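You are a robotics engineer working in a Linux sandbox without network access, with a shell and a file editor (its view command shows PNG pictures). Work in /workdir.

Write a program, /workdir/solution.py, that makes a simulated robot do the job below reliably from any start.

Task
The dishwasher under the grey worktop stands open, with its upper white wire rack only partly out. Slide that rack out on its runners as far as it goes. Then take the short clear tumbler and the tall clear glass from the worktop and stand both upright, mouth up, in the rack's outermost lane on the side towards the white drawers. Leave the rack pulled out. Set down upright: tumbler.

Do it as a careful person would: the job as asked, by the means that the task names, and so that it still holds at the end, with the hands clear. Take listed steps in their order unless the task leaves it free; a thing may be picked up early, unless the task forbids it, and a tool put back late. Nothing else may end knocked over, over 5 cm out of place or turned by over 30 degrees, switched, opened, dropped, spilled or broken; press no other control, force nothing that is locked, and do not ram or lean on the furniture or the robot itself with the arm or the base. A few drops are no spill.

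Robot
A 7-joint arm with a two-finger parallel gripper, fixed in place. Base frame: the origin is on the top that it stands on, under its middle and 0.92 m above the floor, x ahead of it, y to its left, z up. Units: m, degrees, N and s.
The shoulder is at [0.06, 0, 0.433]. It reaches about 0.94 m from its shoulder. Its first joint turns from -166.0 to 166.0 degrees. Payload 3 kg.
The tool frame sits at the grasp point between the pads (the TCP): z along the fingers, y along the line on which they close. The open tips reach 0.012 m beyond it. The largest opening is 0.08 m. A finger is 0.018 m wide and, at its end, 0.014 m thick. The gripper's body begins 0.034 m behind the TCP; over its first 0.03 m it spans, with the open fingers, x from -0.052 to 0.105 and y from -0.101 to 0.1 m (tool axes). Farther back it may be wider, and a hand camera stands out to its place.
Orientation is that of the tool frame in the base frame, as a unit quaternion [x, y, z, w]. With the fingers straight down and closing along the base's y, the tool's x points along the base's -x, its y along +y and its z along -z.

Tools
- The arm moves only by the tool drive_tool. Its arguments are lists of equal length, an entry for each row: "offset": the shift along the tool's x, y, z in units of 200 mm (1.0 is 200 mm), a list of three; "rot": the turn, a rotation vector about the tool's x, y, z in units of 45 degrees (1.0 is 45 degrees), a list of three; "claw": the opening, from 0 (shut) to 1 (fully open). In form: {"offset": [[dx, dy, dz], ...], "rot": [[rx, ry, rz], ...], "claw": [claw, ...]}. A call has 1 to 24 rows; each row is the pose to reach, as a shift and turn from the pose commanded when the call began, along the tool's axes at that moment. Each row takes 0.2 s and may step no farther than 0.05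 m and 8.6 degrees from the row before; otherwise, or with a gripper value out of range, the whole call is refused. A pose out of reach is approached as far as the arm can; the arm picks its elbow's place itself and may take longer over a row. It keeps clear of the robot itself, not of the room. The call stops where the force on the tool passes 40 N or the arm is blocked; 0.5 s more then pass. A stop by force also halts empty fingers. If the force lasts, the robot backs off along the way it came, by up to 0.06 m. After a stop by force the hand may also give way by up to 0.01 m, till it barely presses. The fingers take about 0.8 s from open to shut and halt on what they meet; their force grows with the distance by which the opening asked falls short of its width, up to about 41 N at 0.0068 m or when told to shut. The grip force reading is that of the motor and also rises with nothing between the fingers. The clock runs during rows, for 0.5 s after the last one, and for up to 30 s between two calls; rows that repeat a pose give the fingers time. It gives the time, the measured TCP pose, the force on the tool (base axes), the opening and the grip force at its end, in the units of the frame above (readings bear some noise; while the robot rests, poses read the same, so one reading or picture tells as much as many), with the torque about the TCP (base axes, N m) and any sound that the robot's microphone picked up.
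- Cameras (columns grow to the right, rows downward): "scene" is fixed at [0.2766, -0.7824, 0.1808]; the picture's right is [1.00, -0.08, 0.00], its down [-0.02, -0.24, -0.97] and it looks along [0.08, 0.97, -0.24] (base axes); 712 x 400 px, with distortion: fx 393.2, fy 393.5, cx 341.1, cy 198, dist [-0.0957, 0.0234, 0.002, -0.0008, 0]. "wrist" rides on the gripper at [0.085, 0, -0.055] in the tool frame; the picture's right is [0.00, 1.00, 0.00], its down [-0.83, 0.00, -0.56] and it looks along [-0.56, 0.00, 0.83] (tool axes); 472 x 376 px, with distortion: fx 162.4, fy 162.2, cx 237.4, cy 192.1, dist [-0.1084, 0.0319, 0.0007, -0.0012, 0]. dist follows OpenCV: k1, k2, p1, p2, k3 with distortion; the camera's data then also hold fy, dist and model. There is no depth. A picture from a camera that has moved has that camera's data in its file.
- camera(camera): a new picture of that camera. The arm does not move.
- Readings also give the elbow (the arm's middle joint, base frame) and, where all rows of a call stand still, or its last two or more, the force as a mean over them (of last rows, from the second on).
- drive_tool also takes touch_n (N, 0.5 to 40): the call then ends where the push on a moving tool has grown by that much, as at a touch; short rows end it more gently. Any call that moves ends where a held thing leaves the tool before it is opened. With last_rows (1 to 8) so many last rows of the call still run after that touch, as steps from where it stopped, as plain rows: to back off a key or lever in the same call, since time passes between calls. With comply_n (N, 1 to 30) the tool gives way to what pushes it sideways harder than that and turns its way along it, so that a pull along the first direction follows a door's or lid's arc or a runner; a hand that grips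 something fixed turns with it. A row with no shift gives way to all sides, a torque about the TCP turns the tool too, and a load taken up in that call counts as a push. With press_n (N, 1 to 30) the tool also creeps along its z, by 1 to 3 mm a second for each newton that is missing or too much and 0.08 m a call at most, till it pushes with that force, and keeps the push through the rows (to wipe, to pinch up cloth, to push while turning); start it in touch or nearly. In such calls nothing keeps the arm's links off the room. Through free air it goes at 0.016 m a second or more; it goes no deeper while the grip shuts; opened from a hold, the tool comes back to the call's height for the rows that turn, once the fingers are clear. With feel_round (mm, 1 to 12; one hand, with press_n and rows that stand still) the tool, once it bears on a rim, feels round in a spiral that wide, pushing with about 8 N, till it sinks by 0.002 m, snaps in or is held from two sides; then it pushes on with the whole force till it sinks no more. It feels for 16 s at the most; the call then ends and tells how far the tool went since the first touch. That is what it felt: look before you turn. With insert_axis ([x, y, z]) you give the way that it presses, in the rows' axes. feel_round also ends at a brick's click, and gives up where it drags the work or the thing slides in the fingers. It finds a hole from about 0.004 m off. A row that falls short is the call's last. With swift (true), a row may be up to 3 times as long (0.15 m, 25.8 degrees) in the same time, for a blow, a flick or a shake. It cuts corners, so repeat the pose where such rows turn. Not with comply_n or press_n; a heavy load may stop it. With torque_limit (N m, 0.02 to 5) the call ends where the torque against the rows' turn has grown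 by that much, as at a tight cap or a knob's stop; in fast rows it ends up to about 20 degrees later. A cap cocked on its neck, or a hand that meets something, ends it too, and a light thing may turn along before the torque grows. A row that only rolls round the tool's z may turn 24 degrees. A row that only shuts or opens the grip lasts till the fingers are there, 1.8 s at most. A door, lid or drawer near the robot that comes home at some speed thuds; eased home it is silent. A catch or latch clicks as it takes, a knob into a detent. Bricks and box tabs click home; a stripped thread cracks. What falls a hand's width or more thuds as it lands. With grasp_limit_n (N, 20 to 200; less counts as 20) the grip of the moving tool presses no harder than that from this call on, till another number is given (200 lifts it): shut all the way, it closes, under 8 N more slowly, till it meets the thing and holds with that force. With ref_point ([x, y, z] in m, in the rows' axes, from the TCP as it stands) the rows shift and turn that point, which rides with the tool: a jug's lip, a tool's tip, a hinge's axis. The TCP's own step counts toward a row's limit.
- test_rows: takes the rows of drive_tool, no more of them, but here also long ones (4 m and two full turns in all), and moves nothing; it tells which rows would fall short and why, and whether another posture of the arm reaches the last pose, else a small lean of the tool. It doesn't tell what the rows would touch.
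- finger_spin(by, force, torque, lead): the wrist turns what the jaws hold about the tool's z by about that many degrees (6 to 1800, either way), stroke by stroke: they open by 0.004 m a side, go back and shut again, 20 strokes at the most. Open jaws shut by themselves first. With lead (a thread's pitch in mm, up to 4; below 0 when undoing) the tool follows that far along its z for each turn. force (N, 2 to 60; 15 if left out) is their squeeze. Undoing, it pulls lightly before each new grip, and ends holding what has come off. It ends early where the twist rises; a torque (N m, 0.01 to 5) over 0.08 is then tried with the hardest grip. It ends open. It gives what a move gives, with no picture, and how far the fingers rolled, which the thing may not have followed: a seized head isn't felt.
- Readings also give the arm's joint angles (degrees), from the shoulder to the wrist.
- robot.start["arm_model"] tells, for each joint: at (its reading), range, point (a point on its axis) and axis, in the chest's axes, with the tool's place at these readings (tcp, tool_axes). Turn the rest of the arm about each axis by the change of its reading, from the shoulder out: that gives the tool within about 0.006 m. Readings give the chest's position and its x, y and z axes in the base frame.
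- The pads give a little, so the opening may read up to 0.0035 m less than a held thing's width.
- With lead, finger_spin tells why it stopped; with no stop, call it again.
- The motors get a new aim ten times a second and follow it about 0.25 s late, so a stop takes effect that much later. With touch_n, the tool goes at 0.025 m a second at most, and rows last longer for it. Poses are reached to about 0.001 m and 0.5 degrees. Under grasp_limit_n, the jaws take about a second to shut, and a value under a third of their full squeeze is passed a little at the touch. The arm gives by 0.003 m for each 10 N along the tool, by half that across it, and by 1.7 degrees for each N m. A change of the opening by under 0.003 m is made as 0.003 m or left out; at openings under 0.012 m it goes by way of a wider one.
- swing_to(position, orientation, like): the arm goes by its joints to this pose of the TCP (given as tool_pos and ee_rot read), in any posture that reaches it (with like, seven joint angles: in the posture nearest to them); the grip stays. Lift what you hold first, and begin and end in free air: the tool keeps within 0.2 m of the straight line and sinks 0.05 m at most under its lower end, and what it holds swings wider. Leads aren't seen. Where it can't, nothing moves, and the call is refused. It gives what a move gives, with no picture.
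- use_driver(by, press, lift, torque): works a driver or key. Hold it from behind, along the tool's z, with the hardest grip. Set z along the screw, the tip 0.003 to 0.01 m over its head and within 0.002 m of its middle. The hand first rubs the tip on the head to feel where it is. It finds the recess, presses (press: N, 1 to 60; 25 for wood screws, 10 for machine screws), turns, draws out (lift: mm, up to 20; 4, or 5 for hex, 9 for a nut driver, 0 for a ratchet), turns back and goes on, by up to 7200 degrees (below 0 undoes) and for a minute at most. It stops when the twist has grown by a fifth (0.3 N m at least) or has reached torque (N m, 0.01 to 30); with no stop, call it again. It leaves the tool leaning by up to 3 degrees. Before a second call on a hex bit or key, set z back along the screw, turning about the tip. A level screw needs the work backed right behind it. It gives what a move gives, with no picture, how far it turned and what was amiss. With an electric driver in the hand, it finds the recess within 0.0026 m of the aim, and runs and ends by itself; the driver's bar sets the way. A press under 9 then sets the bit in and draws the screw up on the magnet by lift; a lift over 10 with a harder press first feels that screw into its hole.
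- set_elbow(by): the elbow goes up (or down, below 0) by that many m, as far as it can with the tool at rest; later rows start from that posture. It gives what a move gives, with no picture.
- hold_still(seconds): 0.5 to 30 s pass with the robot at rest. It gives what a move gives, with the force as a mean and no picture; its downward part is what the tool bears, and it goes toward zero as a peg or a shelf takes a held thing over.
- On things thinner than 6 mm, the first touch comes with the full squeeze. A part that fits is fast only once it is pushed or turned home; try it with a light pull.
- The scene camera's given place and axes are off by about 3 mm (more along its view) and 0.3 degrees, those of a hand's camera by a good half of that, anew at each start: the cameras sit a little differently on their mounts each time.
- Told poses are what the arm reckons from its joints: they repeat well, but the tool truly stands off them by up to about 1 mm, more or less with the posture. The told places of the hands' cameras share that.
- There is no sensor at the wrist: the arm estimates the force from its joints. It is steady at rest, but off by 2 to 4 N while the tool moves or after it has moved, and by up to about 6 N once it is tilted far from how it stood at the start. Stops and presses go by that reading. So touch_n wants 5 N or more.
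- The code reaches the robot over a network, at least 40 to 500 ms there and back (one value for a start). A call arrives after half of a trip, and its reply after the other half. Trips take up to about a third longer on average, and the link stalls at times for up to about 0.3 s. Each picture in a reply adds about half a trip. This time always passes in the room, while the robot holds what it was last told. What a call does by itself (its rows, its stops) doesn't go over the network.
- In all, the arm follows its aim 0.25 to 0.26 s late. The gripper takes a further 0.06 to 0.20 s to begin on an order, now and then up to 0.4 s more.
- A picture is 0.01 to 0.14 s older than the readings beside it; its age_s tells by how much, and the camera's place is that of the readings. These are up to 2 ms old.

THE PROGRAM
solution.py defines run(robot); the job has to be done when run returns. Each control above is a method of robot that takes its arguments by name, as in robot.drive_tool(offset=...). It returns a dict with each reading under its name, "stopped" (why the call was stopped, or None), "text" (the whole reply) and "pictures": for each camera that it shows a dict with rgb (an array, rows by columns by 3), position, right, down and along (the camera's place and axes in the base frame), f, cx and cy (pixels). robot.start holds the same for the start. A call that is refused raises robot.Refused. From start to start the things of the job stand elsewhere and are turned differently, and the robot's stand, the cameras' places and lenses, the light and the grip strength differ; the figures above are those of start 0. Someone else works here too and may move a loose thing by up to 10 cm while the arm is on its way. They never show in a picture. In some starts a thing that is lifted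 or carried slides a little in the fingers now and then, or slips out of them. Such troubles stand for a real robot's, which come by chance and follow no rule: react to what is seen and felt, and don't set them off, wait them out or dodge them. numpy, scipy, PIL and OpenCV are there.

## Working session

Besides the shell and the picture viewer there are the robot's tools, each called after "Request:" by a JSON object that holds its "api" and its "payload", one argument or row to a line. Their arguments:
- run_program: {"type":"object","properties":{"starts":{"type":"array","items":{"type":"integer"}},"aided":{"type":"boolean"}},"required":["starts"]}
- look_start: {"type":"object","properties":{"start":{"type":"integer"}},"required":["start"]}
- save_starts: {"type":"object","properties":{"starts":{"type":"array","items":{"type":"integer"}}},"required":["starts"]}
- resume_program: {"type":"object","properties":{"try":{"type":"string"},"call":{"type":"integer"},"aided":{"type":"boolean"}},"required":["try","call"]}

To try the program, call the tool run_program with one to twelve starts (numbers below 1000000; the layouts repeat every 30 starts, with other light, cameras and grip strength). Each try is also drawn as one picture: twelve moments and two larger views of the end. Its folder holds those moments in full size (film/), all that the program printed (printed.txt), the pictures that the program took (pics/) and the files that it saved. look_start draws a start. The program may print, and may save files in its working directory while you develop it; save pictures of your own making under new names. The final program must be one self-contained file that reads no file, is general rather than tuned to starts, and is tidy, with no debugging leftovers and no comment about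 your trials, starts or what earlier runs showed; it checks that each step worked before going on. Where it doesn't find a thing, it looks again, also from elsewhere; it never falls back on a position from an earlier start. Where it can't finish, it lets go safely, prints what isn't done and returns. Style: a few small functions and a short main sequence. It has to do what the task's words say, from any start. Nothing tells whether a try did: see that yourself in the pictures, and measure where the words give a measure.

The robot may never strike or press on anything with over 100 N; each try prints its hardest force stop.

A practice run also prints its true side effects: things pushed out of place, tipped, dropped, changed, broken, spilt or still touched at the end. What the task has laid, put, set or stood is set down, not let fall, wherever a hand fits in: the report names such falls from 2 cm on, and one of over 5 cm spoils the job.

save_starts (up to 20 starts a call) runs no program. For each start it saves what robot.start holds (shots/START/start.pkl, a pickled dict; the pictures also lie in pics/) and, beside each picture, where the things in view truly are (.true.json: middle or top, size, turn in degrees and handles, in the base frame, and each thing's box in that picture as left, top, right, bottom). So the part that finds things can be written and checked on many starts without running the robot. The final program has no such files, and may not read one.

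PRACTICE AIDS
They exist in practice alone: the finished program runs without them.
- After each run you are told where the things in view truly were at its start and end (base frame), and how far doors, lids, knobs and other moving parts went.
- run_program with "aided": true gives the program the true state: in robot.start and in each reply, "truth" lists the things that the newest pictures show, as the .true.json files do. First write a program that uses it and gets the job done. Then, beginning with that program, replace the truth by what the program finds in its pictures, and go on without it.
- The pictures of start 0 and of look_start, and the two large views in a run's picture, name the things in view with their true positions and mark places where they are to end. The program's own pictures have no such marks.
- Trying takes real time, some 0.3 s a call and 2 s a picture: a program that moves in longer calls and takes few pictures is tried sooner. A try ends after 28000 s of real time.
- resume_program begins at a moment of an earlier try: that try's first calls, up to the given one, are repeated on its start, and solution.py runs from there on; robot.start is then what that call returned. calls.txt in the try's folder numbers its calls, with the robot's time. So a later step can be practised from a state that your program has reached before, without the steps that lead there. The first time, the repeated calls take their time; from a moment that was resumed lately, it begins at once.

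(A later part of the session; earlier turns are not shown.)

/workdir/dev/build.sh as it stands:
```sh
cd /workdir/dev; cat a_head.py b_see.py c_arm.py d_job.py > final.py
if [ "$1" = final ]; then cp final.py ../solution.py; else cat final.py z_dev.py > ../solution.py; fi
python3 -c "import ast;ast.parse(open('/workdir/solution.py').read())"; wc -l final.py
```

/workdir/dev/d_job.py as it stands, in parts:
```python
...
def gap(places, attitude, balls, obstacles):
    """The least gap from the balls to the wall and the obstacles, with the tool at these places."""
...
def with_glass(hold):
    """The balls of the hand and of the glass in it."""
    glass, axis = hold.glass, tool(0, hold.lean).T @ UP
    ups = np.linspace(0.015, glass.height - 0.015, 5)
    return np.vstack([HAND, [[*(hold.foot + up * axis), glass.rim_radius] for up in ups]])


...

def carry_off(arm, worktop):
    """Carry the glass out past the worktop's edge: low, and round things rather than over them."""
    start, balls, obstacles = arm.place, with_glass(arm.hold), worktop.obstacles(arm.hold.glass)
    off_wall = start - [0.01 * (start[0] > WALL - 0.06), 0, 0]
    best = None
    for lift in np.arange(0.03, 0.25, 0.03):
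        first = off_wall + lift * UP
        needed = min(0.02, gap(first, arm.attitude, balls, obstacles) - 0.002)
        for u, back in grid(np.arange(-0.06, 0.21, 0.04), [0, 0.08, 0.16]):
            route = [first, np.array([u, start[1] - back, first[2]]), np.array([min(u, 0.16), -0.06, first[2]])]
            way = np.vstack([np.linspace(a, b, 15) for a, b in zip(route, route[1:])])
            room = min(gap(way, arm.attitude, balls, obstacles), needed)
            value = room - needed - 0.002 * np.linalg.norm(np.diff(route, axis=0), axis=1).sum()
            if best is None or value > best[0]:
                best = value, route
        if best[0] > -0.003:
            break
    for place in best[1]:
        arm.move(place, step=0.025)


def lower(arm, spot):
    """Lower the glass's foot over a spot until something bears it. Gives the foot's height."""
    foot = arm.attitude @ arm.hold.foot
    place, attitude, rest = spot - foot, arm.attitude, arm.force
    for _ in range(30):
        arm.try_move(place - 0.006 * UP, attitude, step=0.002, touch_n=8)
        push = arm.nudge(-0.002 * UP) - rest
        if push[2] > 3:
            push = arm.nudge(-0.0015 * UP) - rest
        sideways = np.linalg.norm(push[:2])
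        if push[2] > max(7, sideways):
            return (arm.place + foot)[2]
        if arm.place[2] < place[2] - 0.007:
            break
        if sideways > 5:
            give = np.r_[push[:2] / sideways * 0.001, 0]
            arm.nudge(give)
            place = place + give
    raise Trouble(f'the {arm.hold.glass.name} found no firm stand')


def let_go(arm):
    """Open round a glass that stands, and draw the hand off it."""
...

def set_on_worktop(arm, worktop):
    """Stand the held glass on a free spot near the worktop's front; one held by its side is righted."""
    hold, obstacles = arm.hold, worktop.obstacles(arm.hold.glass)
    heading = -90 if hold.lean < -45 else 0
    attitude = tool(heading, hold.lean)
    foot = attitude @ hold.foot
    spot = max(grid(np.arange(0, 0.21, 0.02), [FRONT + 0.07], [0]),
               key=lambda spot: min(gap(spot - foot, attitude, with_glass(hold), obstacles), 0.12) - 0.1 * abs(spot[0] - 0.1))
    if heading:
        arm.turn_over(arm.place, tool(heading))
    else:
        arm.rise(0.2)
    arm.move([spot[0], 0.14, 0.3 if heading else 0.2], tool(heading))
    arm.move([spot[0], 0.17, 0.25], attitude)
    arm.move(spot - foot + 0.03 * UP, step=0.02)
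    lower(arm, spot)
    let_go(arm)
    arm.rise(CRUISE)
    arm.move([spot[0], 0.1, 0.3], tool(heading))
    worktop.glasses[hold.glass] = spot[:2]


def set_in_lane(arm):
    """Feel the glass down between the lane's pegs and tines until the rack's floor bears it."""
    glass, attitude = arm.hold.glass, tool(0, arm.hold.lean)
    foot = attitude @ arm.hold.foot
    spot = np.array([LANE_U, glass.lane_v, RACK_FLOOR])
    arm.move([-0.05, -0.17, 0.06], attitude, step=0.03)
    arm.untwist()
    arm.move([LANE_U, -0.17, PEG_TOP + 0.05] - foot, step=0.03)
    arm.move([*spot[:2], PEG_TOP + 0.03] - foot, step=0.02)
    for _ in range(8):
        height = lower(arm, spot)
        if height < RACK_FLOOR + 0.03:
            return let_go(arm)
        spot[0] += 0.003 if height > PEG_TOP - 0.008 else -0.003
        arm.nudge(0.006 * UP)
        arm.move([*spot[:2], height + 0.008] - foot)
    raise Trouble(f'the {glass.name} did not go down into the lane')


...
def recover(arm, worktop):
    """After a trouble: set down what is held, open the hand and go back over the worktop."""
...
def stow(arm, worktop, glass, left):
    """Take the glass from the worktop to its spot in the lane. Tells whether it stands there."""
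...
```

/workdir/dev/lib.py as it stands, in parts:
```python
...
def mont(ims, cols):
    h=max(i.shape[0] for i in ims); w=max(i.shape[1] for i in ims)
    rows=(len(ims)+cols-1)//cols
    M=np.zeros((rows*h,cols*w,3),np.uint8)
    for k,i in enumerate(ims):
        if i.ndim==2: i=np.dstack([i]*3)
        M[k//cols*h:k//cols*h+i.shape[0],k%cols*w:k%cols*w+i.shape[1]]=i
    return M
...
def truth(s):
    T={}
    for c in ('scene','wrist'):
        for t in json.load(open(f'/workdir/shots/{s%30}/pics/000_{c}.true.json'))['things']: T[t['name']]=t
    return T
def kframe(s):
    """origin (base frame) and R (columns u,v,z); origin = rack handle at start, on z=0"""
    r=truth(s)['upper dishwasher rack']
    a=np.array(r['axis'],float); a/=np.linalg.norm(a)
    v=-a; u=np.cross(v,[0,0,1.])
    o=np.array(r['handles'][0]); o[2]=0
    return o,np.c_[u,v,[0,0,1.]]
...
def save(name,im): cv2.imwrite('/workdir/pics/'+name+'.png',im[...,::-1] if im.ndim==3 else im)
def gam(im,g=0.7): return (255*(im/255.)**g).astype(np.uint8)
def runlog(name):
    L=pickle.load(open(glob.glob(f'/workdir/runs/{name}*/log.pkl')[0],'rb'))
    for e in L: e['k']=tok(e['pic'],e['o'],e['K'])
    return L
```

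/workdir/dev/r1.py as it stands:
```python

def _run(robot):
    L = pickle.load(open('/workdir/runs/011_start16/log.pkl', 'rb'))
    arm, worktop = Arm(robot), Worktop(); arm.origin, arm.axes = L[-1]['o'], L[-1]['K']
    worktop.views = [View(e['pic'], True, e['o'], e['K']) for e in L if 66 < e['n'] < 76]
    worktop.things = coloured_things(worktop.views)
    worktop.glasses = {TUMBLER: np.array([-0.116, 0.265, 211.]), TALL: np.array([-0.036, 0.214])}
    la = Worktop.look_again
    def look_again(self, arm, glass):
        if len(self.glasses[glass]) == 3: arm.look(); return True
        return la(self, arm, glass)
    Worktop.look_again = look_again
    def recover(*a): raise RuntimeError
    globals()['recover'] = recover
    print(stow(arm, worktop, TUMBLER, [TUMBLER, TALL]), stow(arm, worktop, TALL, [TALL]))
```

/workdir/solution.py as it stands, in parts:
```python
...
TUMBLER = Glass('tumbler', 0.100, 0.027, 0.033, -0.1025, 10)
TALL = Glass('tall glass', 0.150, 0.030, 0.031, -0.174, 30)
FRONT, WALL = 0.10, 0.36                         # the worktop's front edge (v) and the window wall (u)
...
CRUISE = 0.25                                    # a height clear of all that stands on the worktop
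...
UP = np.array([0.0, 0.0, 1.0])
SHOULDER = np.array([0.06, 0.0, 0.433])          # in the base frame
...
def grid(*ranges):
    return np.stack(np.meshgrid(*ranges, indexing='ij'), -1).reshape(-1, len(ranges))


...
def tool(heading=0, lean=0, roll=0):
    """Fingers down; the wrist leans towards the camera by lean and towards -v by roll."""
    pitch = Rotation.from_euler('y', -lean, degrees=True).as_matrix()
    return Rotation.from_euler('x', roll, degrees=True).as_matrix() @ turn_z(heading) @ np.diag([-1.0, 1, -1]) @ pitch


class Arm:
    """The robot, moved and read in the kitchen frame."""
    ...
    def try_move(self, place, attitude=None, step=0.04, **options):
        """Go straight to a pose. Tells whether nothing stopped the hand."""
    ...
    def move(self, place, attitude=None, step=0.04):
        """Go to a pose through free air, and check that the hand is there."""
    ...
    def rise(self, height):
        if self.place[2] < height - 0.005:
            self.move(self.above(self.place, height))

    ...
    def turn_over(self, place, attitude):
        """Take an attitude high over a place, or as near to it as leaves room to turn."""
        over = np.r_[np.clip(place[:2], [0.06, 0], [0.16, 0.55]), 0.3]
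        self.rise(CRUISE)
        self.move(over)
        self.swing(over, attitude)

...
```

```bash
cd /workdir/dev; python3 - <<'E'
s=open('d_job.py').read()
a=s.index('def carry_off'); b=s.index('def lower')
s=s[:a]+'''def carry(arm, worktop, low, high):
    """Carry the glass into the box between two corners (u, v): low, and round things rather than over them."""
    start, balls, obstacles = arm.place, with_glass(arm.hold), worktop.obstacles(arm.hold.glass)
    off_wall = start - [0.01 * (start[0] > WALL - 0.06), 0, 0]
    best = None
    for lift in np.arange(0.03, 0.25, 0.03):
        first = off_wall + lift * UP
        needed = min(0.02, gap(first, arm.attitude, balls, obstacles) - 0.002)
        for u, back in grid(np.arange(-0.06, 0.21, 0.04), [0, 0.08, 0.16]):
            bend = np.array([u, start[1] - back, first[2]])
            route = [first, bend, np.r_[np.clip(bend[:2], low, high), first[2]]]
            way = np.vstack([np.linspace(a, b, 15) for a, b in zip(route, route[1:])])
            room = min(gap(way, arm.attitude, balls, obstacles), needed)
            value = room - needed - 0.002 * np.linalg.norm(np.diff(route, axis=0), axis=1).sum()
            if best is None or value > best[0]:
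                best = value, route
        if best[0] > -0.003:
            break
    for place in best[1]:
        arm.move(place, step=0.025)


'''+s[b:]
a=s.index('def set_on_worktop'); b=s.index('def set_in_lane')
s=s[:a]+'''def free_spot(worktop, hold, attitude):
    """A spot near the worktop's front with room for the glass and the hand."""
    obstacles, foot = worktop.obstacles(hold.glass), attitude @ hold.foot
    return max(grid(np.arange(-0.04, 0.21, 0.02), [FRONT + 0.07], [0]),
               key=lambda spot: min(gap(spot - foot, attitude, with_glass(hold), obstacles), 0.12) - 0.1 * abs(spot[0] - 0.1))


def set_on_worktop(arm, worktop):
    """Stand the held glass on a free spot of the worktop; one held by its side is righted off the edge."""
    hold = arm.hold
    attitude = tool(-90, hold.lean) if hold.lean < 0 else arm.attitude
    spot, foot = free_spot(worktop, hold, attitude), attitude @ hold.foot
    if hold.lean < 0:
        arm.turn_over(arm.place, tool(-90))
        arm.move([spot[0], 0.14, 0.3])
        arm.move([spot[0], 0.17, 0.25], attitude)
    elif arm.place[1] < FRONT:
        arm.move([*arm.place[:2], max(arm.place[2], -0.03)], step=0.02)
        arm.move([0, -0.1, 0.03] - foot)
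        arm.move([spot[0], 0, 0.03] - foot)
    else:
        carry(arm, worktop, (spot - foot)[:2], (spot - foot)[:2])
    arm.move(spot - foot + 0.03 * UP, step=0.02)
    lower(arm, spot)
    let_go(arm)
    arm.rise(CRUISE)
    worktop.glasses[hold.glass] = spot[:2]


'''+s[b:]
s=s.replace("carry_off(arm, worktop)","carry(arm, worktop, (-0.06, -0.06), (0.16, -0.06))")
open('d_job.py','w').write(s)
s=open('r1.py').read()
s=s.replace("    def recover(*a): raise RuntimeError\n    globals()['recover'] = recover\n","")
s=s.replace("print(stow(arm, worktop, TUMBLER, [TUMBLER, TALL]), stow(arm, worktop, TALL, [TALL]))","print(stow(arm, worktop, TUMBLER, [TUMBLER, TALL]), stow(arm, worktop, TALL, [TALL]))")
open('r1.py','w').write(s)
E
sh build.sh; cat r1.py >> ../solution.py; ls ../runs | tail -5
```

```text
759 final.py
010_start29
011_start16
011_start29
012_start16
013_start16
```

Request:
{"api": "resume_program", "payload": {
  "try": "011_start16",
  "call": 66,
  "aided": true
}}

```text
start 16: the program ran to its end; ended at 459 s after 201 calls; force stops 0; side effects: own tumbler tipped; own tumbler was dropped, not set down; picture: runs/014_start16/film.png
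truly, at the start (base frame, m): upper dishwasher rack middle [-0.028, 0.442, -0.32], slid to 0.18 (shut 0.0, open 0.44); plain tumbler middle [-0.107, 0.401, 0.05], turned -178.0 degrees; tall glass middle [-0.014, 0.408, 0.075], turned 75.0 degrees; dishwasher water valve middle [0.303, 0.728, 0.109], turned to 180.0 degrees (shut 0.0, open 180.0)
truly, at the end (base frame, m): upper dishwasher rack middle [0.232, 0.442, -0.32], slid to 0.44 (shut 0.0, open 0.44); plain tumbler middle [-0.064, 0.327, 0.03], turned -145.0 degrees; upper rack glass lane top [0.23, 0.252, -0.346], turned 90.0 degrees; tall glass middle [0.378, 0.253, -0.271], turned 77.0 degrees; upper spray arm middle [0.23, 0.443, -0.378], turned to -0.0 degrees (shut 0.0, open 360.0); dishwasher water valve middle [0.303, 0.728, 0.109], turned to 180.0 degrees (shut 0.0, open 180.0)
truly, parts that move: upper dishwasher rack slides from 0 (shut) to 440 (open) mm: 180 at the start, 180 to 440 on the way, 440 at the end; dishwasher water valve turns from 0 (shut) to 180 (open) degrees: 180 at the start, 180 to 180 on the way, 180 at the end; upper spray arm turns from 0 (shut) to 360 (open) degrees: -0 at the start, -0 to -0 on the way, -0 at the end; dishwasher door turns from 0 (shut) to 88 (open) degrees: 49 at the start, 49 to 49 on the way, 49 at the end; detergent flap turns from 0 (shut) to 100 (open) degrees: -0 at the start, -0 to -0 on the way, -0 at the end
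Trying again: the hand did not get to [-0.13  0.26  0.1 ].
False True
```

```bash
cd /workdir/runs/014_start16; cut -c1-190 trace.txt | head -50
```

```text
1 _run>park t 112.9 [0.0802 0.0205 0.2997] F [ 1.  -0.9 -0.6] w 0.08 0.1 [ 86   9  -9 129   2  43 -14]  
   plan tall glass [-0.036  0.214] lean 0 hd 0 gap 0.047
2 pick_up>go_over t 114.9 [-0.038   0.2138  0.2502] F [ 1.   0.1 -0.8] w 0.08 0.0 [ 95  -3   5 154   0  29  10]  
3 pick_up>go_over t 115.8 [-0.0351  0.2131  0.2504] F [ 0.6 -0.7 -0.4] w 0.08 0.0 [ 95  -3   5 154   1  29   9]  
4 CAM look_again>look
   fit look_again find_standing [-0.0391  0.2145] 0.49
   plan tall glass [-0.039  0.215] lean 0 hd 0 gap 0.047
5 _run>pick_up t 118.2 [-0.0391  0.2153  0.2097] F [ 0.3 -0.5 -0.2] w 0.08 0.1 [ 95   4   5 154  -1  22  11]  
6 _run>pick_up t 119.1 [-0.0388  0.2146  0.19  ] F [ 1.2 -0.7 -0.8] w 0.08 0.0 [ 95   8   5 154  -2  18  12]  
7 CAM look_again>look
   fit look_again find_standing [-0.0367  0.2167] 0.48
8 _run>pick_up t 121.0 [-0.0368  0.216   0.175 ] F [-0.3  0.5 -0.7] w 0.08 0.0 [ 95  11   5 153  -3  16  13]  
9 _run>pick_up t 124.0 [-0.0368  0.2167  0.125 ] F [1.  0.7 0.1] w 0.08 0.1 [ 97  21   2 151  -6   8  15]  
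10 pick_up>set_claw t 126.3 [-0.0368  0.2165  0.125 ] F [ 0.9 -0.   0. ] w 0.0634 39.7 [ 96  21   3 151  -6   8  15]  
11 set_on_worktop>carry t 127.8 [-0.037   0.2163  0.1546] F [-0.1 -0.4 -3.6] w 0.0634 40.3 [ 95  15   4 153  -5  13  14] inhand [-0.4 -0.1 49.6] tilt 0 
12 set_on_worktop>carry t 128.7 [-0.0195  0.2167  0.1549] F [-0.3 -0.1 -3.4] w 0.0634 39.8 [ 94  16   4 150  -5  14  14] inhand [ 0.1 -0.5 49.9] tilt 0 
13 set_on_worktop>carry t 130.7 [0.0988 0.1696 0.1549] F [ 0.9  0.1 -4.4] w 0.0634 40.1 [ 90  28   3 128  -3  25   5] inhand [-0.5 -0.6 49.9] tilt 0 
14 _run>set_on_worktop t 131.6 [0.0995 0.1706 0.1551] F [ 0.2  0.9 -4.8] w 0.0634 40.5 [ 90  28   3 128  -3  25   5] inhand [-0.8 -0.6 50.1] tilt 0 
15 set_on_worktop>lower t 136.0 [0.1002 0.1699 0.1252] F [ 0.3 -0.7 -3.7] w 0.0634 40.4 [ 90  32   3 126  -4  22   6] inhand [-0.1 -0.9 50.2] tilt 0 stopped in row 18: the force on the tool 
16 lower>nudge t 137.4 [0.0999 0.1694 0.1251] F [0.  0.6 1.8] w 0.0634 39.7 [ 90  32   3 126  -4  22   6] inhand [-0.3 -0.5 50.1] tilt 0 
17 lower>nudge t 138.7 [0.1001 0.1694 0.1252] F [-1.9  0.1  7.2] w 0.0634 40.3 [ 90  32   3 126  -4  22   6] inhand [-0.1 -0.5 50.2] tilt 0 
18 let_go>nudge t 140.1 [0.1001 0.1694 0.1251] F [-0.3  0.3  2.3] w 0.0634 39.3 [ 90  32   3 126  -4  22   6] inhand [-0.1 -0.5 50.1] tilt 0 
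19 let_go>set_claw t 142.8 [0.0998 0.1694 0.1252] F [ 0.4  0.2 -1.2] w 0.08 0.0 [ 90  32   3 126  -4  22   6]  
20 set_on_worktop>let_go t 144.9 [0.0994 0.1695 0.193 ] F [ 0.1 -0.  -0.8] w 0.08 0.1 [ 88  22   4 129  -3  29   5]  
21 set_on_worktop>let_go t 145.9 [0.1    0.1698 0.1953] F [-0.1 -0.3 -1.3] w 0.08 0.1 [ 88  22   4 128  -3  30   5]  
22 set_on_worktop>rise t 147.0 [0.1007 0.1695 0.2499] F [ 0.2 -0.1 -0.6] w 0.08 0.0 [ 87  15   6 128  -2  36   4]  
23 _run>park t 148.8 [0.0794 0.0202 0.3011] F [ 0.7  0.4 -1.4] w 0.08 0.0 [ 75   8   2 129   0  43 -13]  
   plan tumbler [ -0.118   0.265 213.45 ] lean -90 hd 33 gap 0.106
24 pick_up>go_over t 151.9 [-0.1285  0.2594  0.2491] F [ 0.5 -0.9 -0.9] w 0.08 0.0 [121 -15 -12 167  -7  28  -8]  
25 pick_up>go_over t 152.8 [-0.1259  0.2595  0.2501] F [ 0.1 -1.4 -1.1] w 0.08 0.2 [121 -15 -13 167  -6  28  -9]  
26 CAM look_again>look
   plan tumbler [ -0.118   0.265 213.45 ] lean -90 hd 33 gap 0.106
27 _run>pick_up t 154.7 [-0.1258  0.2594  0.2108] F [-0.1  0.4  0.2] w 0.08 0.1 [129  -6 -21 167  -8  19  -8]  
28 _run>pick_up t 155.7 [-0.1258  0.2595  0.2103] F [-0.5  0.3  0. ] w 0.08 0.1 [129  -6 -21 167  -7  18  -8]  
29 _run>pick_up t 156.6 [-0.1258  0.2595  0.2103] F [-0.5  0.1 -0.1] w 0.08 0.1 [129  -6 -21 167  -7  18  -8]  
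30 _run>pick_up t 157.5 [-0.1258  0.2595  0.2103] F [-0.4  0.1 -0.1] w 0.08 0.1 [129  -6 -21 167  -7  18  -8]  
31 recover>set_claw t 159.5 [-0.1258  0.2595  0.2103] F [-0.3  0.2 -0.2] w 0.08 0.0 [129  -6 -21 167  -7  18  -8]  
32 turn_over>rise t 160.6 [-0.1257  0.2594  0.2501] F [ 1.4  0.2 -1.3] w 0.08 0.1 [126 -15 -19 167 -11  28  -6]  
33 park>turn_over t 162.4 [0.0598 0.2597 0.2993] F [ 0.6  0.7 -1.7] w 0.08 0.1 [131   6 -27 133   4  42 -24]  
34 turn_over>swing t 164.2 [0.0606 0.2596 0.2998] F [ 0.9 -0.1 -1.8] w 0.08 0.1 [112   6  -9 133   1  42  12]  
35 _run>park t 167.1 [0.0789 0.02   0.3001] F [ 0.7  0.3 -0.6] w 0.08 0.0 [ 93   9 -16 129   4  43 -16]  
36 _run>survey t 169.8 [0.0506 0.2194 0.3202] F [ 0.6 -0.1 -1.2] w 0.08 0.0 [107  11  -9 120   5  70   5]  
37 CAM survey>look
38 _run>survey t 173.3 [0.0479 0.5611 0.317 ] F [ 0.6  0.5 -1.3] w 0.08 0.2 [107  36  26  86  -3  76  41]  
39 _run>survey t 174.3 [0.0509 0.5587 0.3204] F [ 0.2  0.1 -1.8] w 0.08 0.0 [106  36  26  86  -2  77  41]  
40 CAM survey>look
41 _run>survey t 177.0 [0.2004 0.5612 0.3204] F [ 0.7 -1.4 -1.4] w 0.08 0.1 [110  50  23  61 -18  71  40]  
42 CAM survey>look
43 _run>survey t 180.1 [0.1995 0.2193 0.3205] F [ 0.3 -0.1 -0.5] w 0.08 0.0 [ 75  26  24 103 -13  55  15]  
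44 CAM survey>look
```

View /workdir/runs/014_start16/film.png

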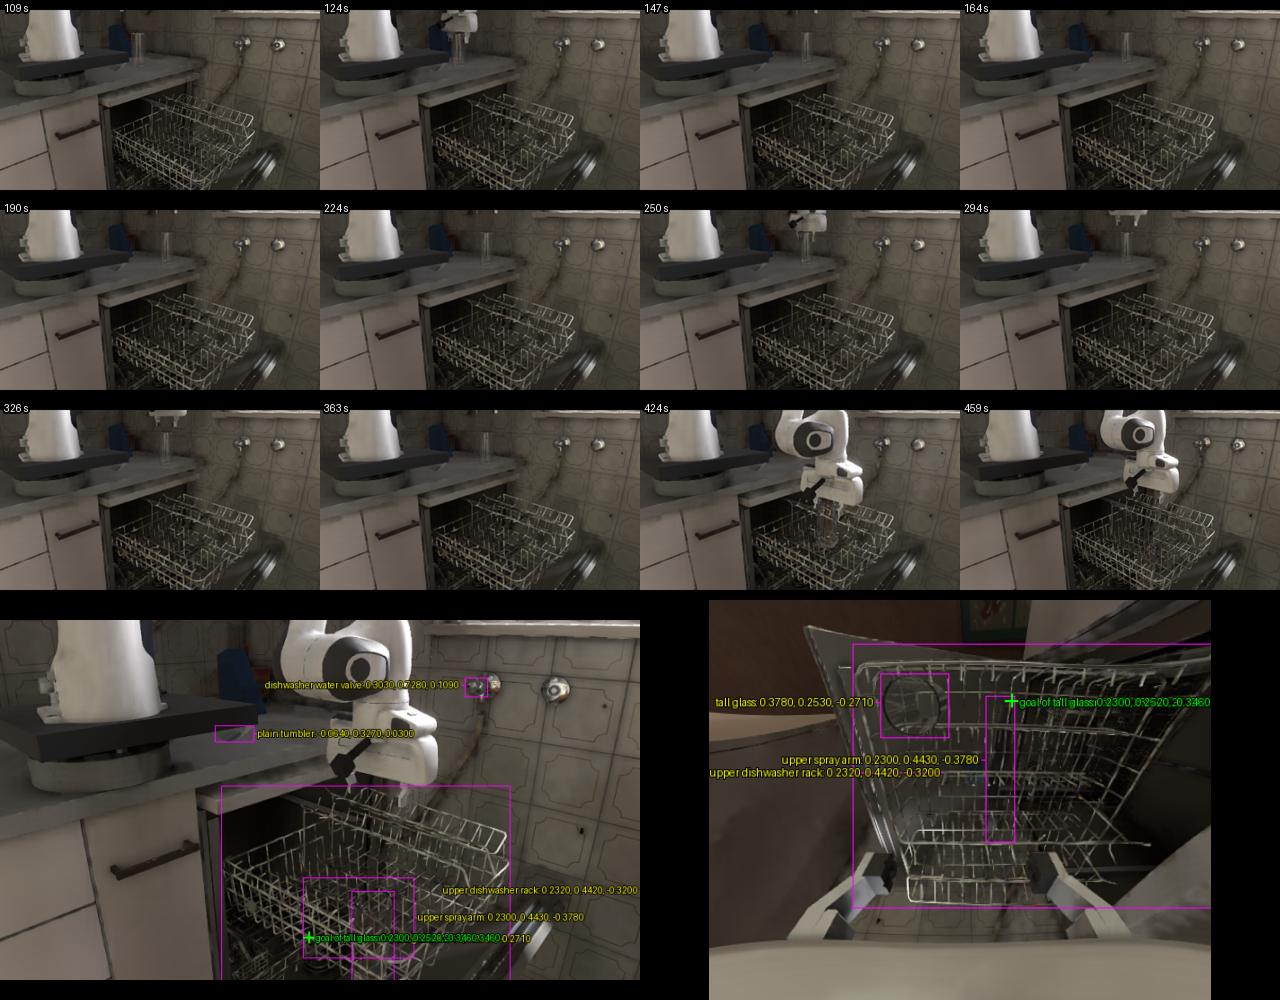

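```bash
cd /workdir/runs/014_start16; ls; sed -n 90,98p calls.txt | cut -c1-400; cat /workdir/dev/arm.py | head -60
```

```text
calls.txt
film
film.png
log.pkl
pics
printed.txt
solution.py
trace.txt
90 151.9 s drive_tool
91 152.8 s drive_tool
92 153.1 s camera
93 154.7 s drive_tool
94 155.7 s drive_tool
95 156.6 s drive_tool
96 157.5 s drive_tool
97 159.5 s drive_tool
98 160.6 s drive_tool
from lib import *
from scipy.spatial.transform import Rotation as Ro
from scipy.optimize import least_squares
LO=np.array([-164,-99,-164,6,-164,-33,-209.]); HI=np.array([164,99,164,174,164,179,119.])
def frames(q):
    q=np.radians([q[0],q[1],q[2],-q[3],q[4],180-q[5],q[6]+45])
    T=np.eye(4); T[:3,3]=[0.06,0,0.1]; F=[]
    for (a,d,al),t in zip([(0,.333,0),(0,0,-90),(0,.316,90),(.0825,0,90),(-.0825,.384,-90),(0,0,90),(.088,0,90)],q):
        al=np.radians(al); c,s,ca,sa=np.cos(t),np.sin(t),np.cos(al),np.sin(al)
        T=T@np.array([[c,-s,0,a],[s*ca,c*ca,-sa,-d*sa],[s*sa,c*sa,ca,d*ca],[0,0,0,1]]); F.append(T)
    E=np.eye(4); E[:3,:3]=Ro.from_euler('z',135,degrees=True).as_matrix(); E[2,3]=0.207
    F.append(T@E); return F
def seg(a,b,r,n): return [(*(np.array(a)+(np.array(b)-a)*t),r) for t in np.linspace(0,1,n)]
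SPH={3:seg((0,0,-.06),(0,0,.06),.06,3)+seg((-.0825,.04,0),(-.0825,.11,0),.06,2),
 4:seg((0,0,-.26),(0,0,-.2),.057,3)+seg((0,.04,-.18),(0,.09,-.09),.035,4)+seg((0,.095,-.09),(0,.09,-.02),.03,3)+seg((0,.05,0),(0,.082,0),.052,2),
 5:seg((0,0,-.02),(0,0,.01),.05,2)+seg((.088,-.01,0),(.088,.04,0),.047,3)+[(0.045,0.015,0,.05)],
 6:[(0,0,.075,.045),(.045,.045,.08,.03),(.06,.06,.085,.025)],
 7:seg((0,-.08,-.055),(0,.08,-.055),.024,7)+seg((0,-.075,-.085),(0,.075,-.085),.03,7)+[(.09,0,-.063,.02),(-.035,0,-.065,.025)]}
def spheres(q):
    F=frames(q); out=[]
    for k,S in SPH.items():
        S=np.array(S); out.append(np.c_[S[:,:3]@F[k][:3,:3].T+F[k][:3,3],S[:,3],np.full(len(S),k)])
    return np.vstack(out)
BOX={'top':([-2,.095,-.085],[.36,.8,0]),'cab':([-2,.11,-.9],[-.28,.8,0]),'wall':([.355,-2,-1],[1,2,2]),'valve':([.27,-.14,.03],[.36,-.06,.15]),'sill':([.29,-2,.22],[.4,.06,.28]),'back':([-2,.78,-1],[1,1,2])}
def clear(q,o,R):
    S=spheres(q); P=(S[:,:3]-o)@R; best=(9,)
    for n,(lo,hi) in BOX.items():
        d=np.linalg.norm(np.maximum(np.maximum(lo-P,P-hi),0),axis=1)-S[:,3]
        if d.min()<best[0]: best=(round(d.min(),3),n,int(S[d.argmin(),4]))
    return best
def ikstep(q,p,Rt,pref=None,it=30):
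    q=np.array(q,float)
    for _ in range(it):
        F=frames(q); T=F[7]
        e=np.r_[p-T[:3,3],0.3*Ro.from_matrix(Rt@T[:3,:3].T).as_rotvec()]
        if np.abs(e).max()<1e-5: break
        J=np.array([np.r_[np.cross(f[:3,2]*s,T[:3,3]-f[:3,3]),0.3*f[:3,2]*s] for f,s in zip(F[:7],(1,1,1,-1,1,-1,1))]).T
        dq=J.T@np.linalg.solve(J@J.T+1e-5*np.eye(6),e)
        dq*=min(1,0.2/np.abs(dq).max())
        q=np.clip(q+np.degrees(dq),LO,HI)
    return q,np.abs(e).max()
def follow(q,p,Rt,n=15):
    T=frames(q)[7]; rv=Ro.from_matrix(Rt@T[:3,:3].T).as_rotvec(); Q=[]
    for t in np.linspace(0,1,n+1)[1:]:
        q,e=ikstep(q,T[:3,3]+t*(p-T[:3,3]),Ro.from_rotvec(t*rv).as_matrix()@T[:3,:3]); Q.append((q,e))
    return Q
def tool(heading,lean=(0,0)):
    """heading: where the camera looks (deg); lean: degrees the top leans to +u,+v"""
    return (Ro.from_rotvec(np.radians([-lean[1],lean[0],0]))*Ro.from_euler('z',heading,degrees=True)).as_matrix()@np.diag([-1.,1,-1])
if __name__=='__main__':
    d=start(0); print(frames(d['arm_model']['at'])[7], d['tool_pos'])
    for s in (1,11,0,23):
      o,R=kframe(s); q0=start(s)['arm_model']['at']
      for u in (-0.17,-0.075,0.0):
       for hd in (0,-90):
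        for tl in (0,15,30,45):
            q=follow(q0,o+R@[u,-.15,.2],R@tool(hd))[-1][0]
            Q=follow(q,o+R@[u,-.1,-.15],R@tool(hd,(0,-tl)));Q+=follow(Q[-1][0],o+R@[u,0,-.255],R@tool(hd,(0,-tl)))
            Q2=follow(Q[-1][0],o+R@[u,-.27,-.255],R@tool(hd,(0,-tl)))
            print(s,u,hd,tl,min(clear(q,o,R) for q,e in Q),Q[-1][0].round(),'end',Q2[-1][0].round(),round(Q2[-1][1],4))
```

```bash
cd /workdir/dev; cat > r2.py <<'E'

def _run(robot):
    L = pickle.load(open('/workdir/runs/011_start16/log.pkl', 'rb'))
    arm = Arm(robot); arm.origin, arm.axes = L[-1]['o'], L[-1]['K']
    print('base', (np.zeros(3)-arm.origin)@arm.axes, 'shoulder', (SHOULDER-arm.origin)@arm.axes)
    def test(place, att, n=12):
        shift = (place - arm.place) @ arm.attitude
        turn = Rotation.from_matrix(arm.attitude.T @ att).as_rotvec(degrees=True)
        parts = np.arange(1, n+1)/n
        r = robot.r.test_rows(offset=np.outer(parts, shift/0.2).tolist(), rot=np.outer(parts, turn/45).tolist(), claw=[1.0]*n)
        return r
    r = test(np.array([-0.126,0.26,0.1]), tool(33)); print({k:v for k,v in r.items() if k!='text'}); print(r['text'])
    for hd in (0, 33, 90, 150, 213):
        r = test(np.array([-0.126,0.26,0.038]), tool(hd)); print(hd, r['text'][:420])
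    arm.try_move(np.array([-0.126,0.26,0.1]), tool(33)); print(arm.state['text'])
E
sh build.sh; cat r2.py >> ../solution.py
```

```text
759 final.py
```

Request:
{"api": "resume_program", "payload": {
  "try": "014_start16",
  "call": 93
}}

```text
start 16: the program ran to its end; ended at 155 s after 7 calls; force stops 0; side effects: own tumbler tipped; own tumbler was dropped, not set down; picture: runs/015_start16/film.png
truly, at the start (base frame, m): upper dishwasher rack middle [-0.028, 0.442, -0.32], slid to 0.18 (shut 0.0, open 0.44); plain tumbler middle [-0.107, 0.401, 0.05], turned -178.0 degrees; tall glass middle [-0.014, 0.408, 0.075], turned 75.0 degrees; dishwasher water valve middle [0.303, 0.728, 0.109], turned to 180.0 degrees (shut 0.0, open 180.0)
truly, at the end (base frame, m): upper dishwasher rack middle [0.232, 0.442, -0.32], slid to 0.44 (shut 0.0, open 0.44); plain tumbler middle [-0.064, 0.327, 0.03], turned -145.0 degrees; upper rack glass lane top [0.23, 0.252, -0.346], turned 90.0 degrees; tall glass middle [0.027, 0.493, 0.075], turned 74.0 degrees; blue slotted block middle [-0.334, 0.562, 0.093], turned 93.0 degrees
truly, parts that move: upper dishwasher rack slides from 0 (shut) to 440 (open) mm: 180 at the start, 180 to 440 on the way, 440 at the end; dishwasher water valve turns from 0 (shut) to 180 (open) degrees: 180 at the start, 180 to 180 on the way, 180 at the end
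base [-0.4435  0.2028  0.    ] shoulder [-0.4436  0.1428  0.433 ]
{'stopped': None, 'would fall short': "row 5, 6, 7, 8, 9, 10, 11, 12 (row 5: the arm would meet the robot's body; short by 0.012 m and 0.0 degrees; another posture of the arm reaches the last pose)", 'pictures': {}}
would fall short: row 5, 6, 7, 8, 9, 10, 11, 12 (row 5: the arm would meet the robot's body; short by 0.012 m and 0.0 degrees; another posture of the arm reaches the last pose)
0 would fall short: row 3, 4, 5, 6, 7, 8, 9, 10, 11, 12 (row 3: the arm would meet the robot's body; short by 0.008 m and 1.0 degrees; no clear posture reaches the last pose from here; it does with the tool turned by [-11.0, -11.0, 0.0] degrees about the base axes)
33 would fall short: row 3, 4, 5, 6, 7, 8, 9, 10, 11, 12 (row 3: the arm would meet the robot's body; short by 0.008 m and 0.0 degrees; another posture of the arm reaches the last pose)
90 would fall short: row 3, 4, 5, 6, 7, 8, 9, 10, 11, 12 (row 3: the arm would meet the robot's body; short by 0.008 m and 2.0 degrees; no clear posture reaches the last pose from here; it does with the tool turned by [-11.0, -11.0, 0.0] degrees about the base axes)
150 would fall short: row 3, 4, 5, 6, 7, 8, 9, 10, 11, 12 (row 3: the arm would meet the robot's body; short by 0.003 m and 2.0 degrees; another posture of the arm reaches the last pose)
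213 would fall short: row 3, 4, 5, 6, 7, 8, 9, 10, 11, 12 (row 3: the arm would meet the robot's body; short by 0.003 m and 3.0 degrees; another posture of the arm reaches the last pose)
time_s: 155.1
tool_pos: [-0.0583, 0.3177, 0.1939]
ee_rot: [0.882, -0.472, 0.001, 0.002]
wrist_force: [-0.4, -0.4, -1.1]
wrist_torque: [0.06, 0.09, 0.09]
grip_width: 0.0796
gripper_force: 0.1
joint angles: [162.4, -2.7, -54.3, 166.7, -7.8, 15.2, -8.0]
elbow: [0.0481, 0.0743, 0.7509]
out of reach, approached as far as the arm can: row 2 (row 2: the arm would meet the robot's body; short by 0.023 m and 0.0 degrees)
joints allow a turn about the tool's z of: [10.0, -200.0]
chest position: [-0.0001, 0.0, 0.4331]
chest axes: [[1.0, 0.0, 0.0], [0.0, 1.0, 0.0], [0.0, 0.0, 1.0]]
stops so far: 1
```

```bash
cd /workdir/dev; cat > q.py <<'E'
from lib import *
L=runlog('014_start16')
e=[e for e in L if e['n'] in (26,37)]
ims=[cv2.resize(gam(x['pic']['rgb']),None,fx=1.35,fy=1.35) for x in e]
save('a',mont(ims,2))
for s in range(30):
    o,R=kframe(s); T=truth(s); b=(np.zeros(3)-o)@R; sh=(np.array([.06,0,0])-o)@R
    print(s,'yaw',round(np.degrees(np.arctan2(R[0,1],R[0,0]))),'base',b[:2].round(2),*[ (k[:5],((np.array(t['centre'])-o)@R)[:2].round(2),round(np.linalg.norm(np.array(t['centre'])[:2]-[.06,0]),2)) for k,t in T.items() if 'tumbler' in k or 'tall glass'==k])
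E
python3 q.py | sed 's/np.float64//g; s/array//g'
```

```text
0 yaw -45 base [-0.39  0.25] ('plain', ([0.2 , 0.15]), (0.56)) ('tall ', ([0.16, 0.42]), (0.55))
1 yaw 0 base [-0.44  0.2 ] ('plain', ([-0.13,  0.15]), (0.26)) ('tall ', ([0.2 , 0.47]), (0.64))
2 yaw -45 base [-0.44  0.2 ] ('plain', ([0.26, 0.21]), (0.66)) ('tall ', ([0.21, 0.36]), (0.65))
3 yaw 0 base [-0.44  0.2 ] ('plain', ([0.08, 0.45]), (0.53)) ('tall ', ([0.26, 0.25]), (0.64))
4 yaw 0 base [-0.44  0.2 ] ('plain', ([0.09, 0.28]), (0.48)) ('tall ', ([0.06, 0.47]), (0.52))
5 yaw -45 base [-0.39  0.25] ('plain', ([0.13, 0.3 ]), (0.49)) ('tall ', ([0.18, 0.55]), (0.63))
6 yaw 0 base [-0.44  0.2 ] ('plain', ([0.19, 0.44]), (0.62)) ('tall ', ([-0.06,  0.42]), (0.39))
7 yaw -45 base [-0.44  0.2 ] ('plain', ([-0.12,  0.4 ]), (0.37)) ('tall ', ([0.04, 0.31]), (0.46))
8 yaw 0 base [-0.44  0.2 ] ('plain', ([-0.03,  0.35]), (0.38)) ('tall ', ([0.06, 0.23]), (0.45))
9 yaw -45 base [-0.39  0.25] ('plain', ([0.24, 0.38]), (0.62)) ('tall ', ([0.03, 0.53]), (0.5))
10 yaw -45 base [-0.44  0.2 ] ('plain', ([0.02, 0.36]), (0.47)) ('tall ', ([0.31, 0.39]), (0.75))
11 yaw 0 base [-0.34  0.2 ] ('plain', ([0.21, 0.44]), (0.55)) ('tall ', ([-0.02,  0.41]), (0.34))
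12 yaw 0 base [-0.44  0.2 ] ('plain', ([0.11, 0.47]), (0.57)) ('tall ', ([0.24, 0.46]), (0.67))
13 yaw 0 base [-0.44  0.2 ] ('plain', ([0.05, 0.26]), (0.43)) ('tall ', ([0.12, 0.16]), (0.5))
14 yaw 0 base [-0.34  0.2 ] ('plain', ([0.05, 0.21]), (0.33)) ('tall ', ([-0.05,  0.48]), (0.36))
15 yaw -45 base [-0.44  0.2 ] ('plain', ([-0.01,  0.15]), (0.39)) ('tall ', ([0.24, 0.16]), (0.64))
16 yaw -90 base [-0.44  0.2 ] ('plain', ([-0.04,  0.31]), (0.43)) ('tall ', ([-0.04,  0.22]), (0.41))
17 yaw -45 base [-0.44  0.2 ] ('plain', ([-0.06,  0.24]), (0.36)) ('tall ', ([0.1 , 0.27]), (0.51))
18 yaw -45 base [-0.44  0.2 ] ('plain', ([0.25, 0.48]), (0.73)) ('tall ', ([0.11, 0.55]), (0.64))
19 yaw 0 base [-0.44  0.2 ] ('plain', ([-0.02,  0.27]), (0.37)) ('tall ', ([0.22, 0.34]), (0.62))
20 yaw -45 base [-0.44  0.2 ] ('plain', ([-0.03,  0.34]), (0.41)) ('tall ', ([0.04, 0.47]), (0.54))
21 yaw -45 base [-0.44  0.2 ] ('plain', ([0.14, 0.5 ]), (0.63)) ('tall ', ([0.27, 0.55]), (0.77))
22 yaw -45 base [-0.44  0.2 ] ('plain', ([0.05, 0.13]), (0.45)) ('tall ', ([0.24, 0.4 ]), (0.69))
23 yaw -45 base [-0.34  0.2 ] ('plain', ([0.1 , 0.18]), (0.4)) ('tall ', ([0.26, 0.35]), (0.6))
24 yaw 0 base [-0.34  0.2 ] ('plain', ([0.02, 0.36]), (0.35)) ('tall ', ([0.16, 0.32]), (0.46))
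25 yaw -45 base [-0.34  0.2 ] ('plain', ([0.11, 0.15]), (0.41)) ('tall ', ([0.23, 0.28]), (0.54))
26 yaw -90 base [-0.44  0.2 ] ('plain', ([-0.01,  0.33]), (0.47)) ('tall ', ([0.16, 0.34]), (0.64))
27 yaw -45 base [-0.44  0.2 ] ('plain', ([0.16, 0.37]), (0.6)) ('tall ', ([-0.19,  0.47]), (0.38))
28 yaw 0 base [-0.44  0.2 ] ('plain', ([0.26, 0.3 ]), (0.65)) ('tall ', ([0.03, 0.51]), (0.51))
29 yaw 0 base [-0.39  0.2 ] ('plain', ([0.26, 0.21]), (0.59)) ('tall ', ([0.32, 0.49]), (0.72))
```

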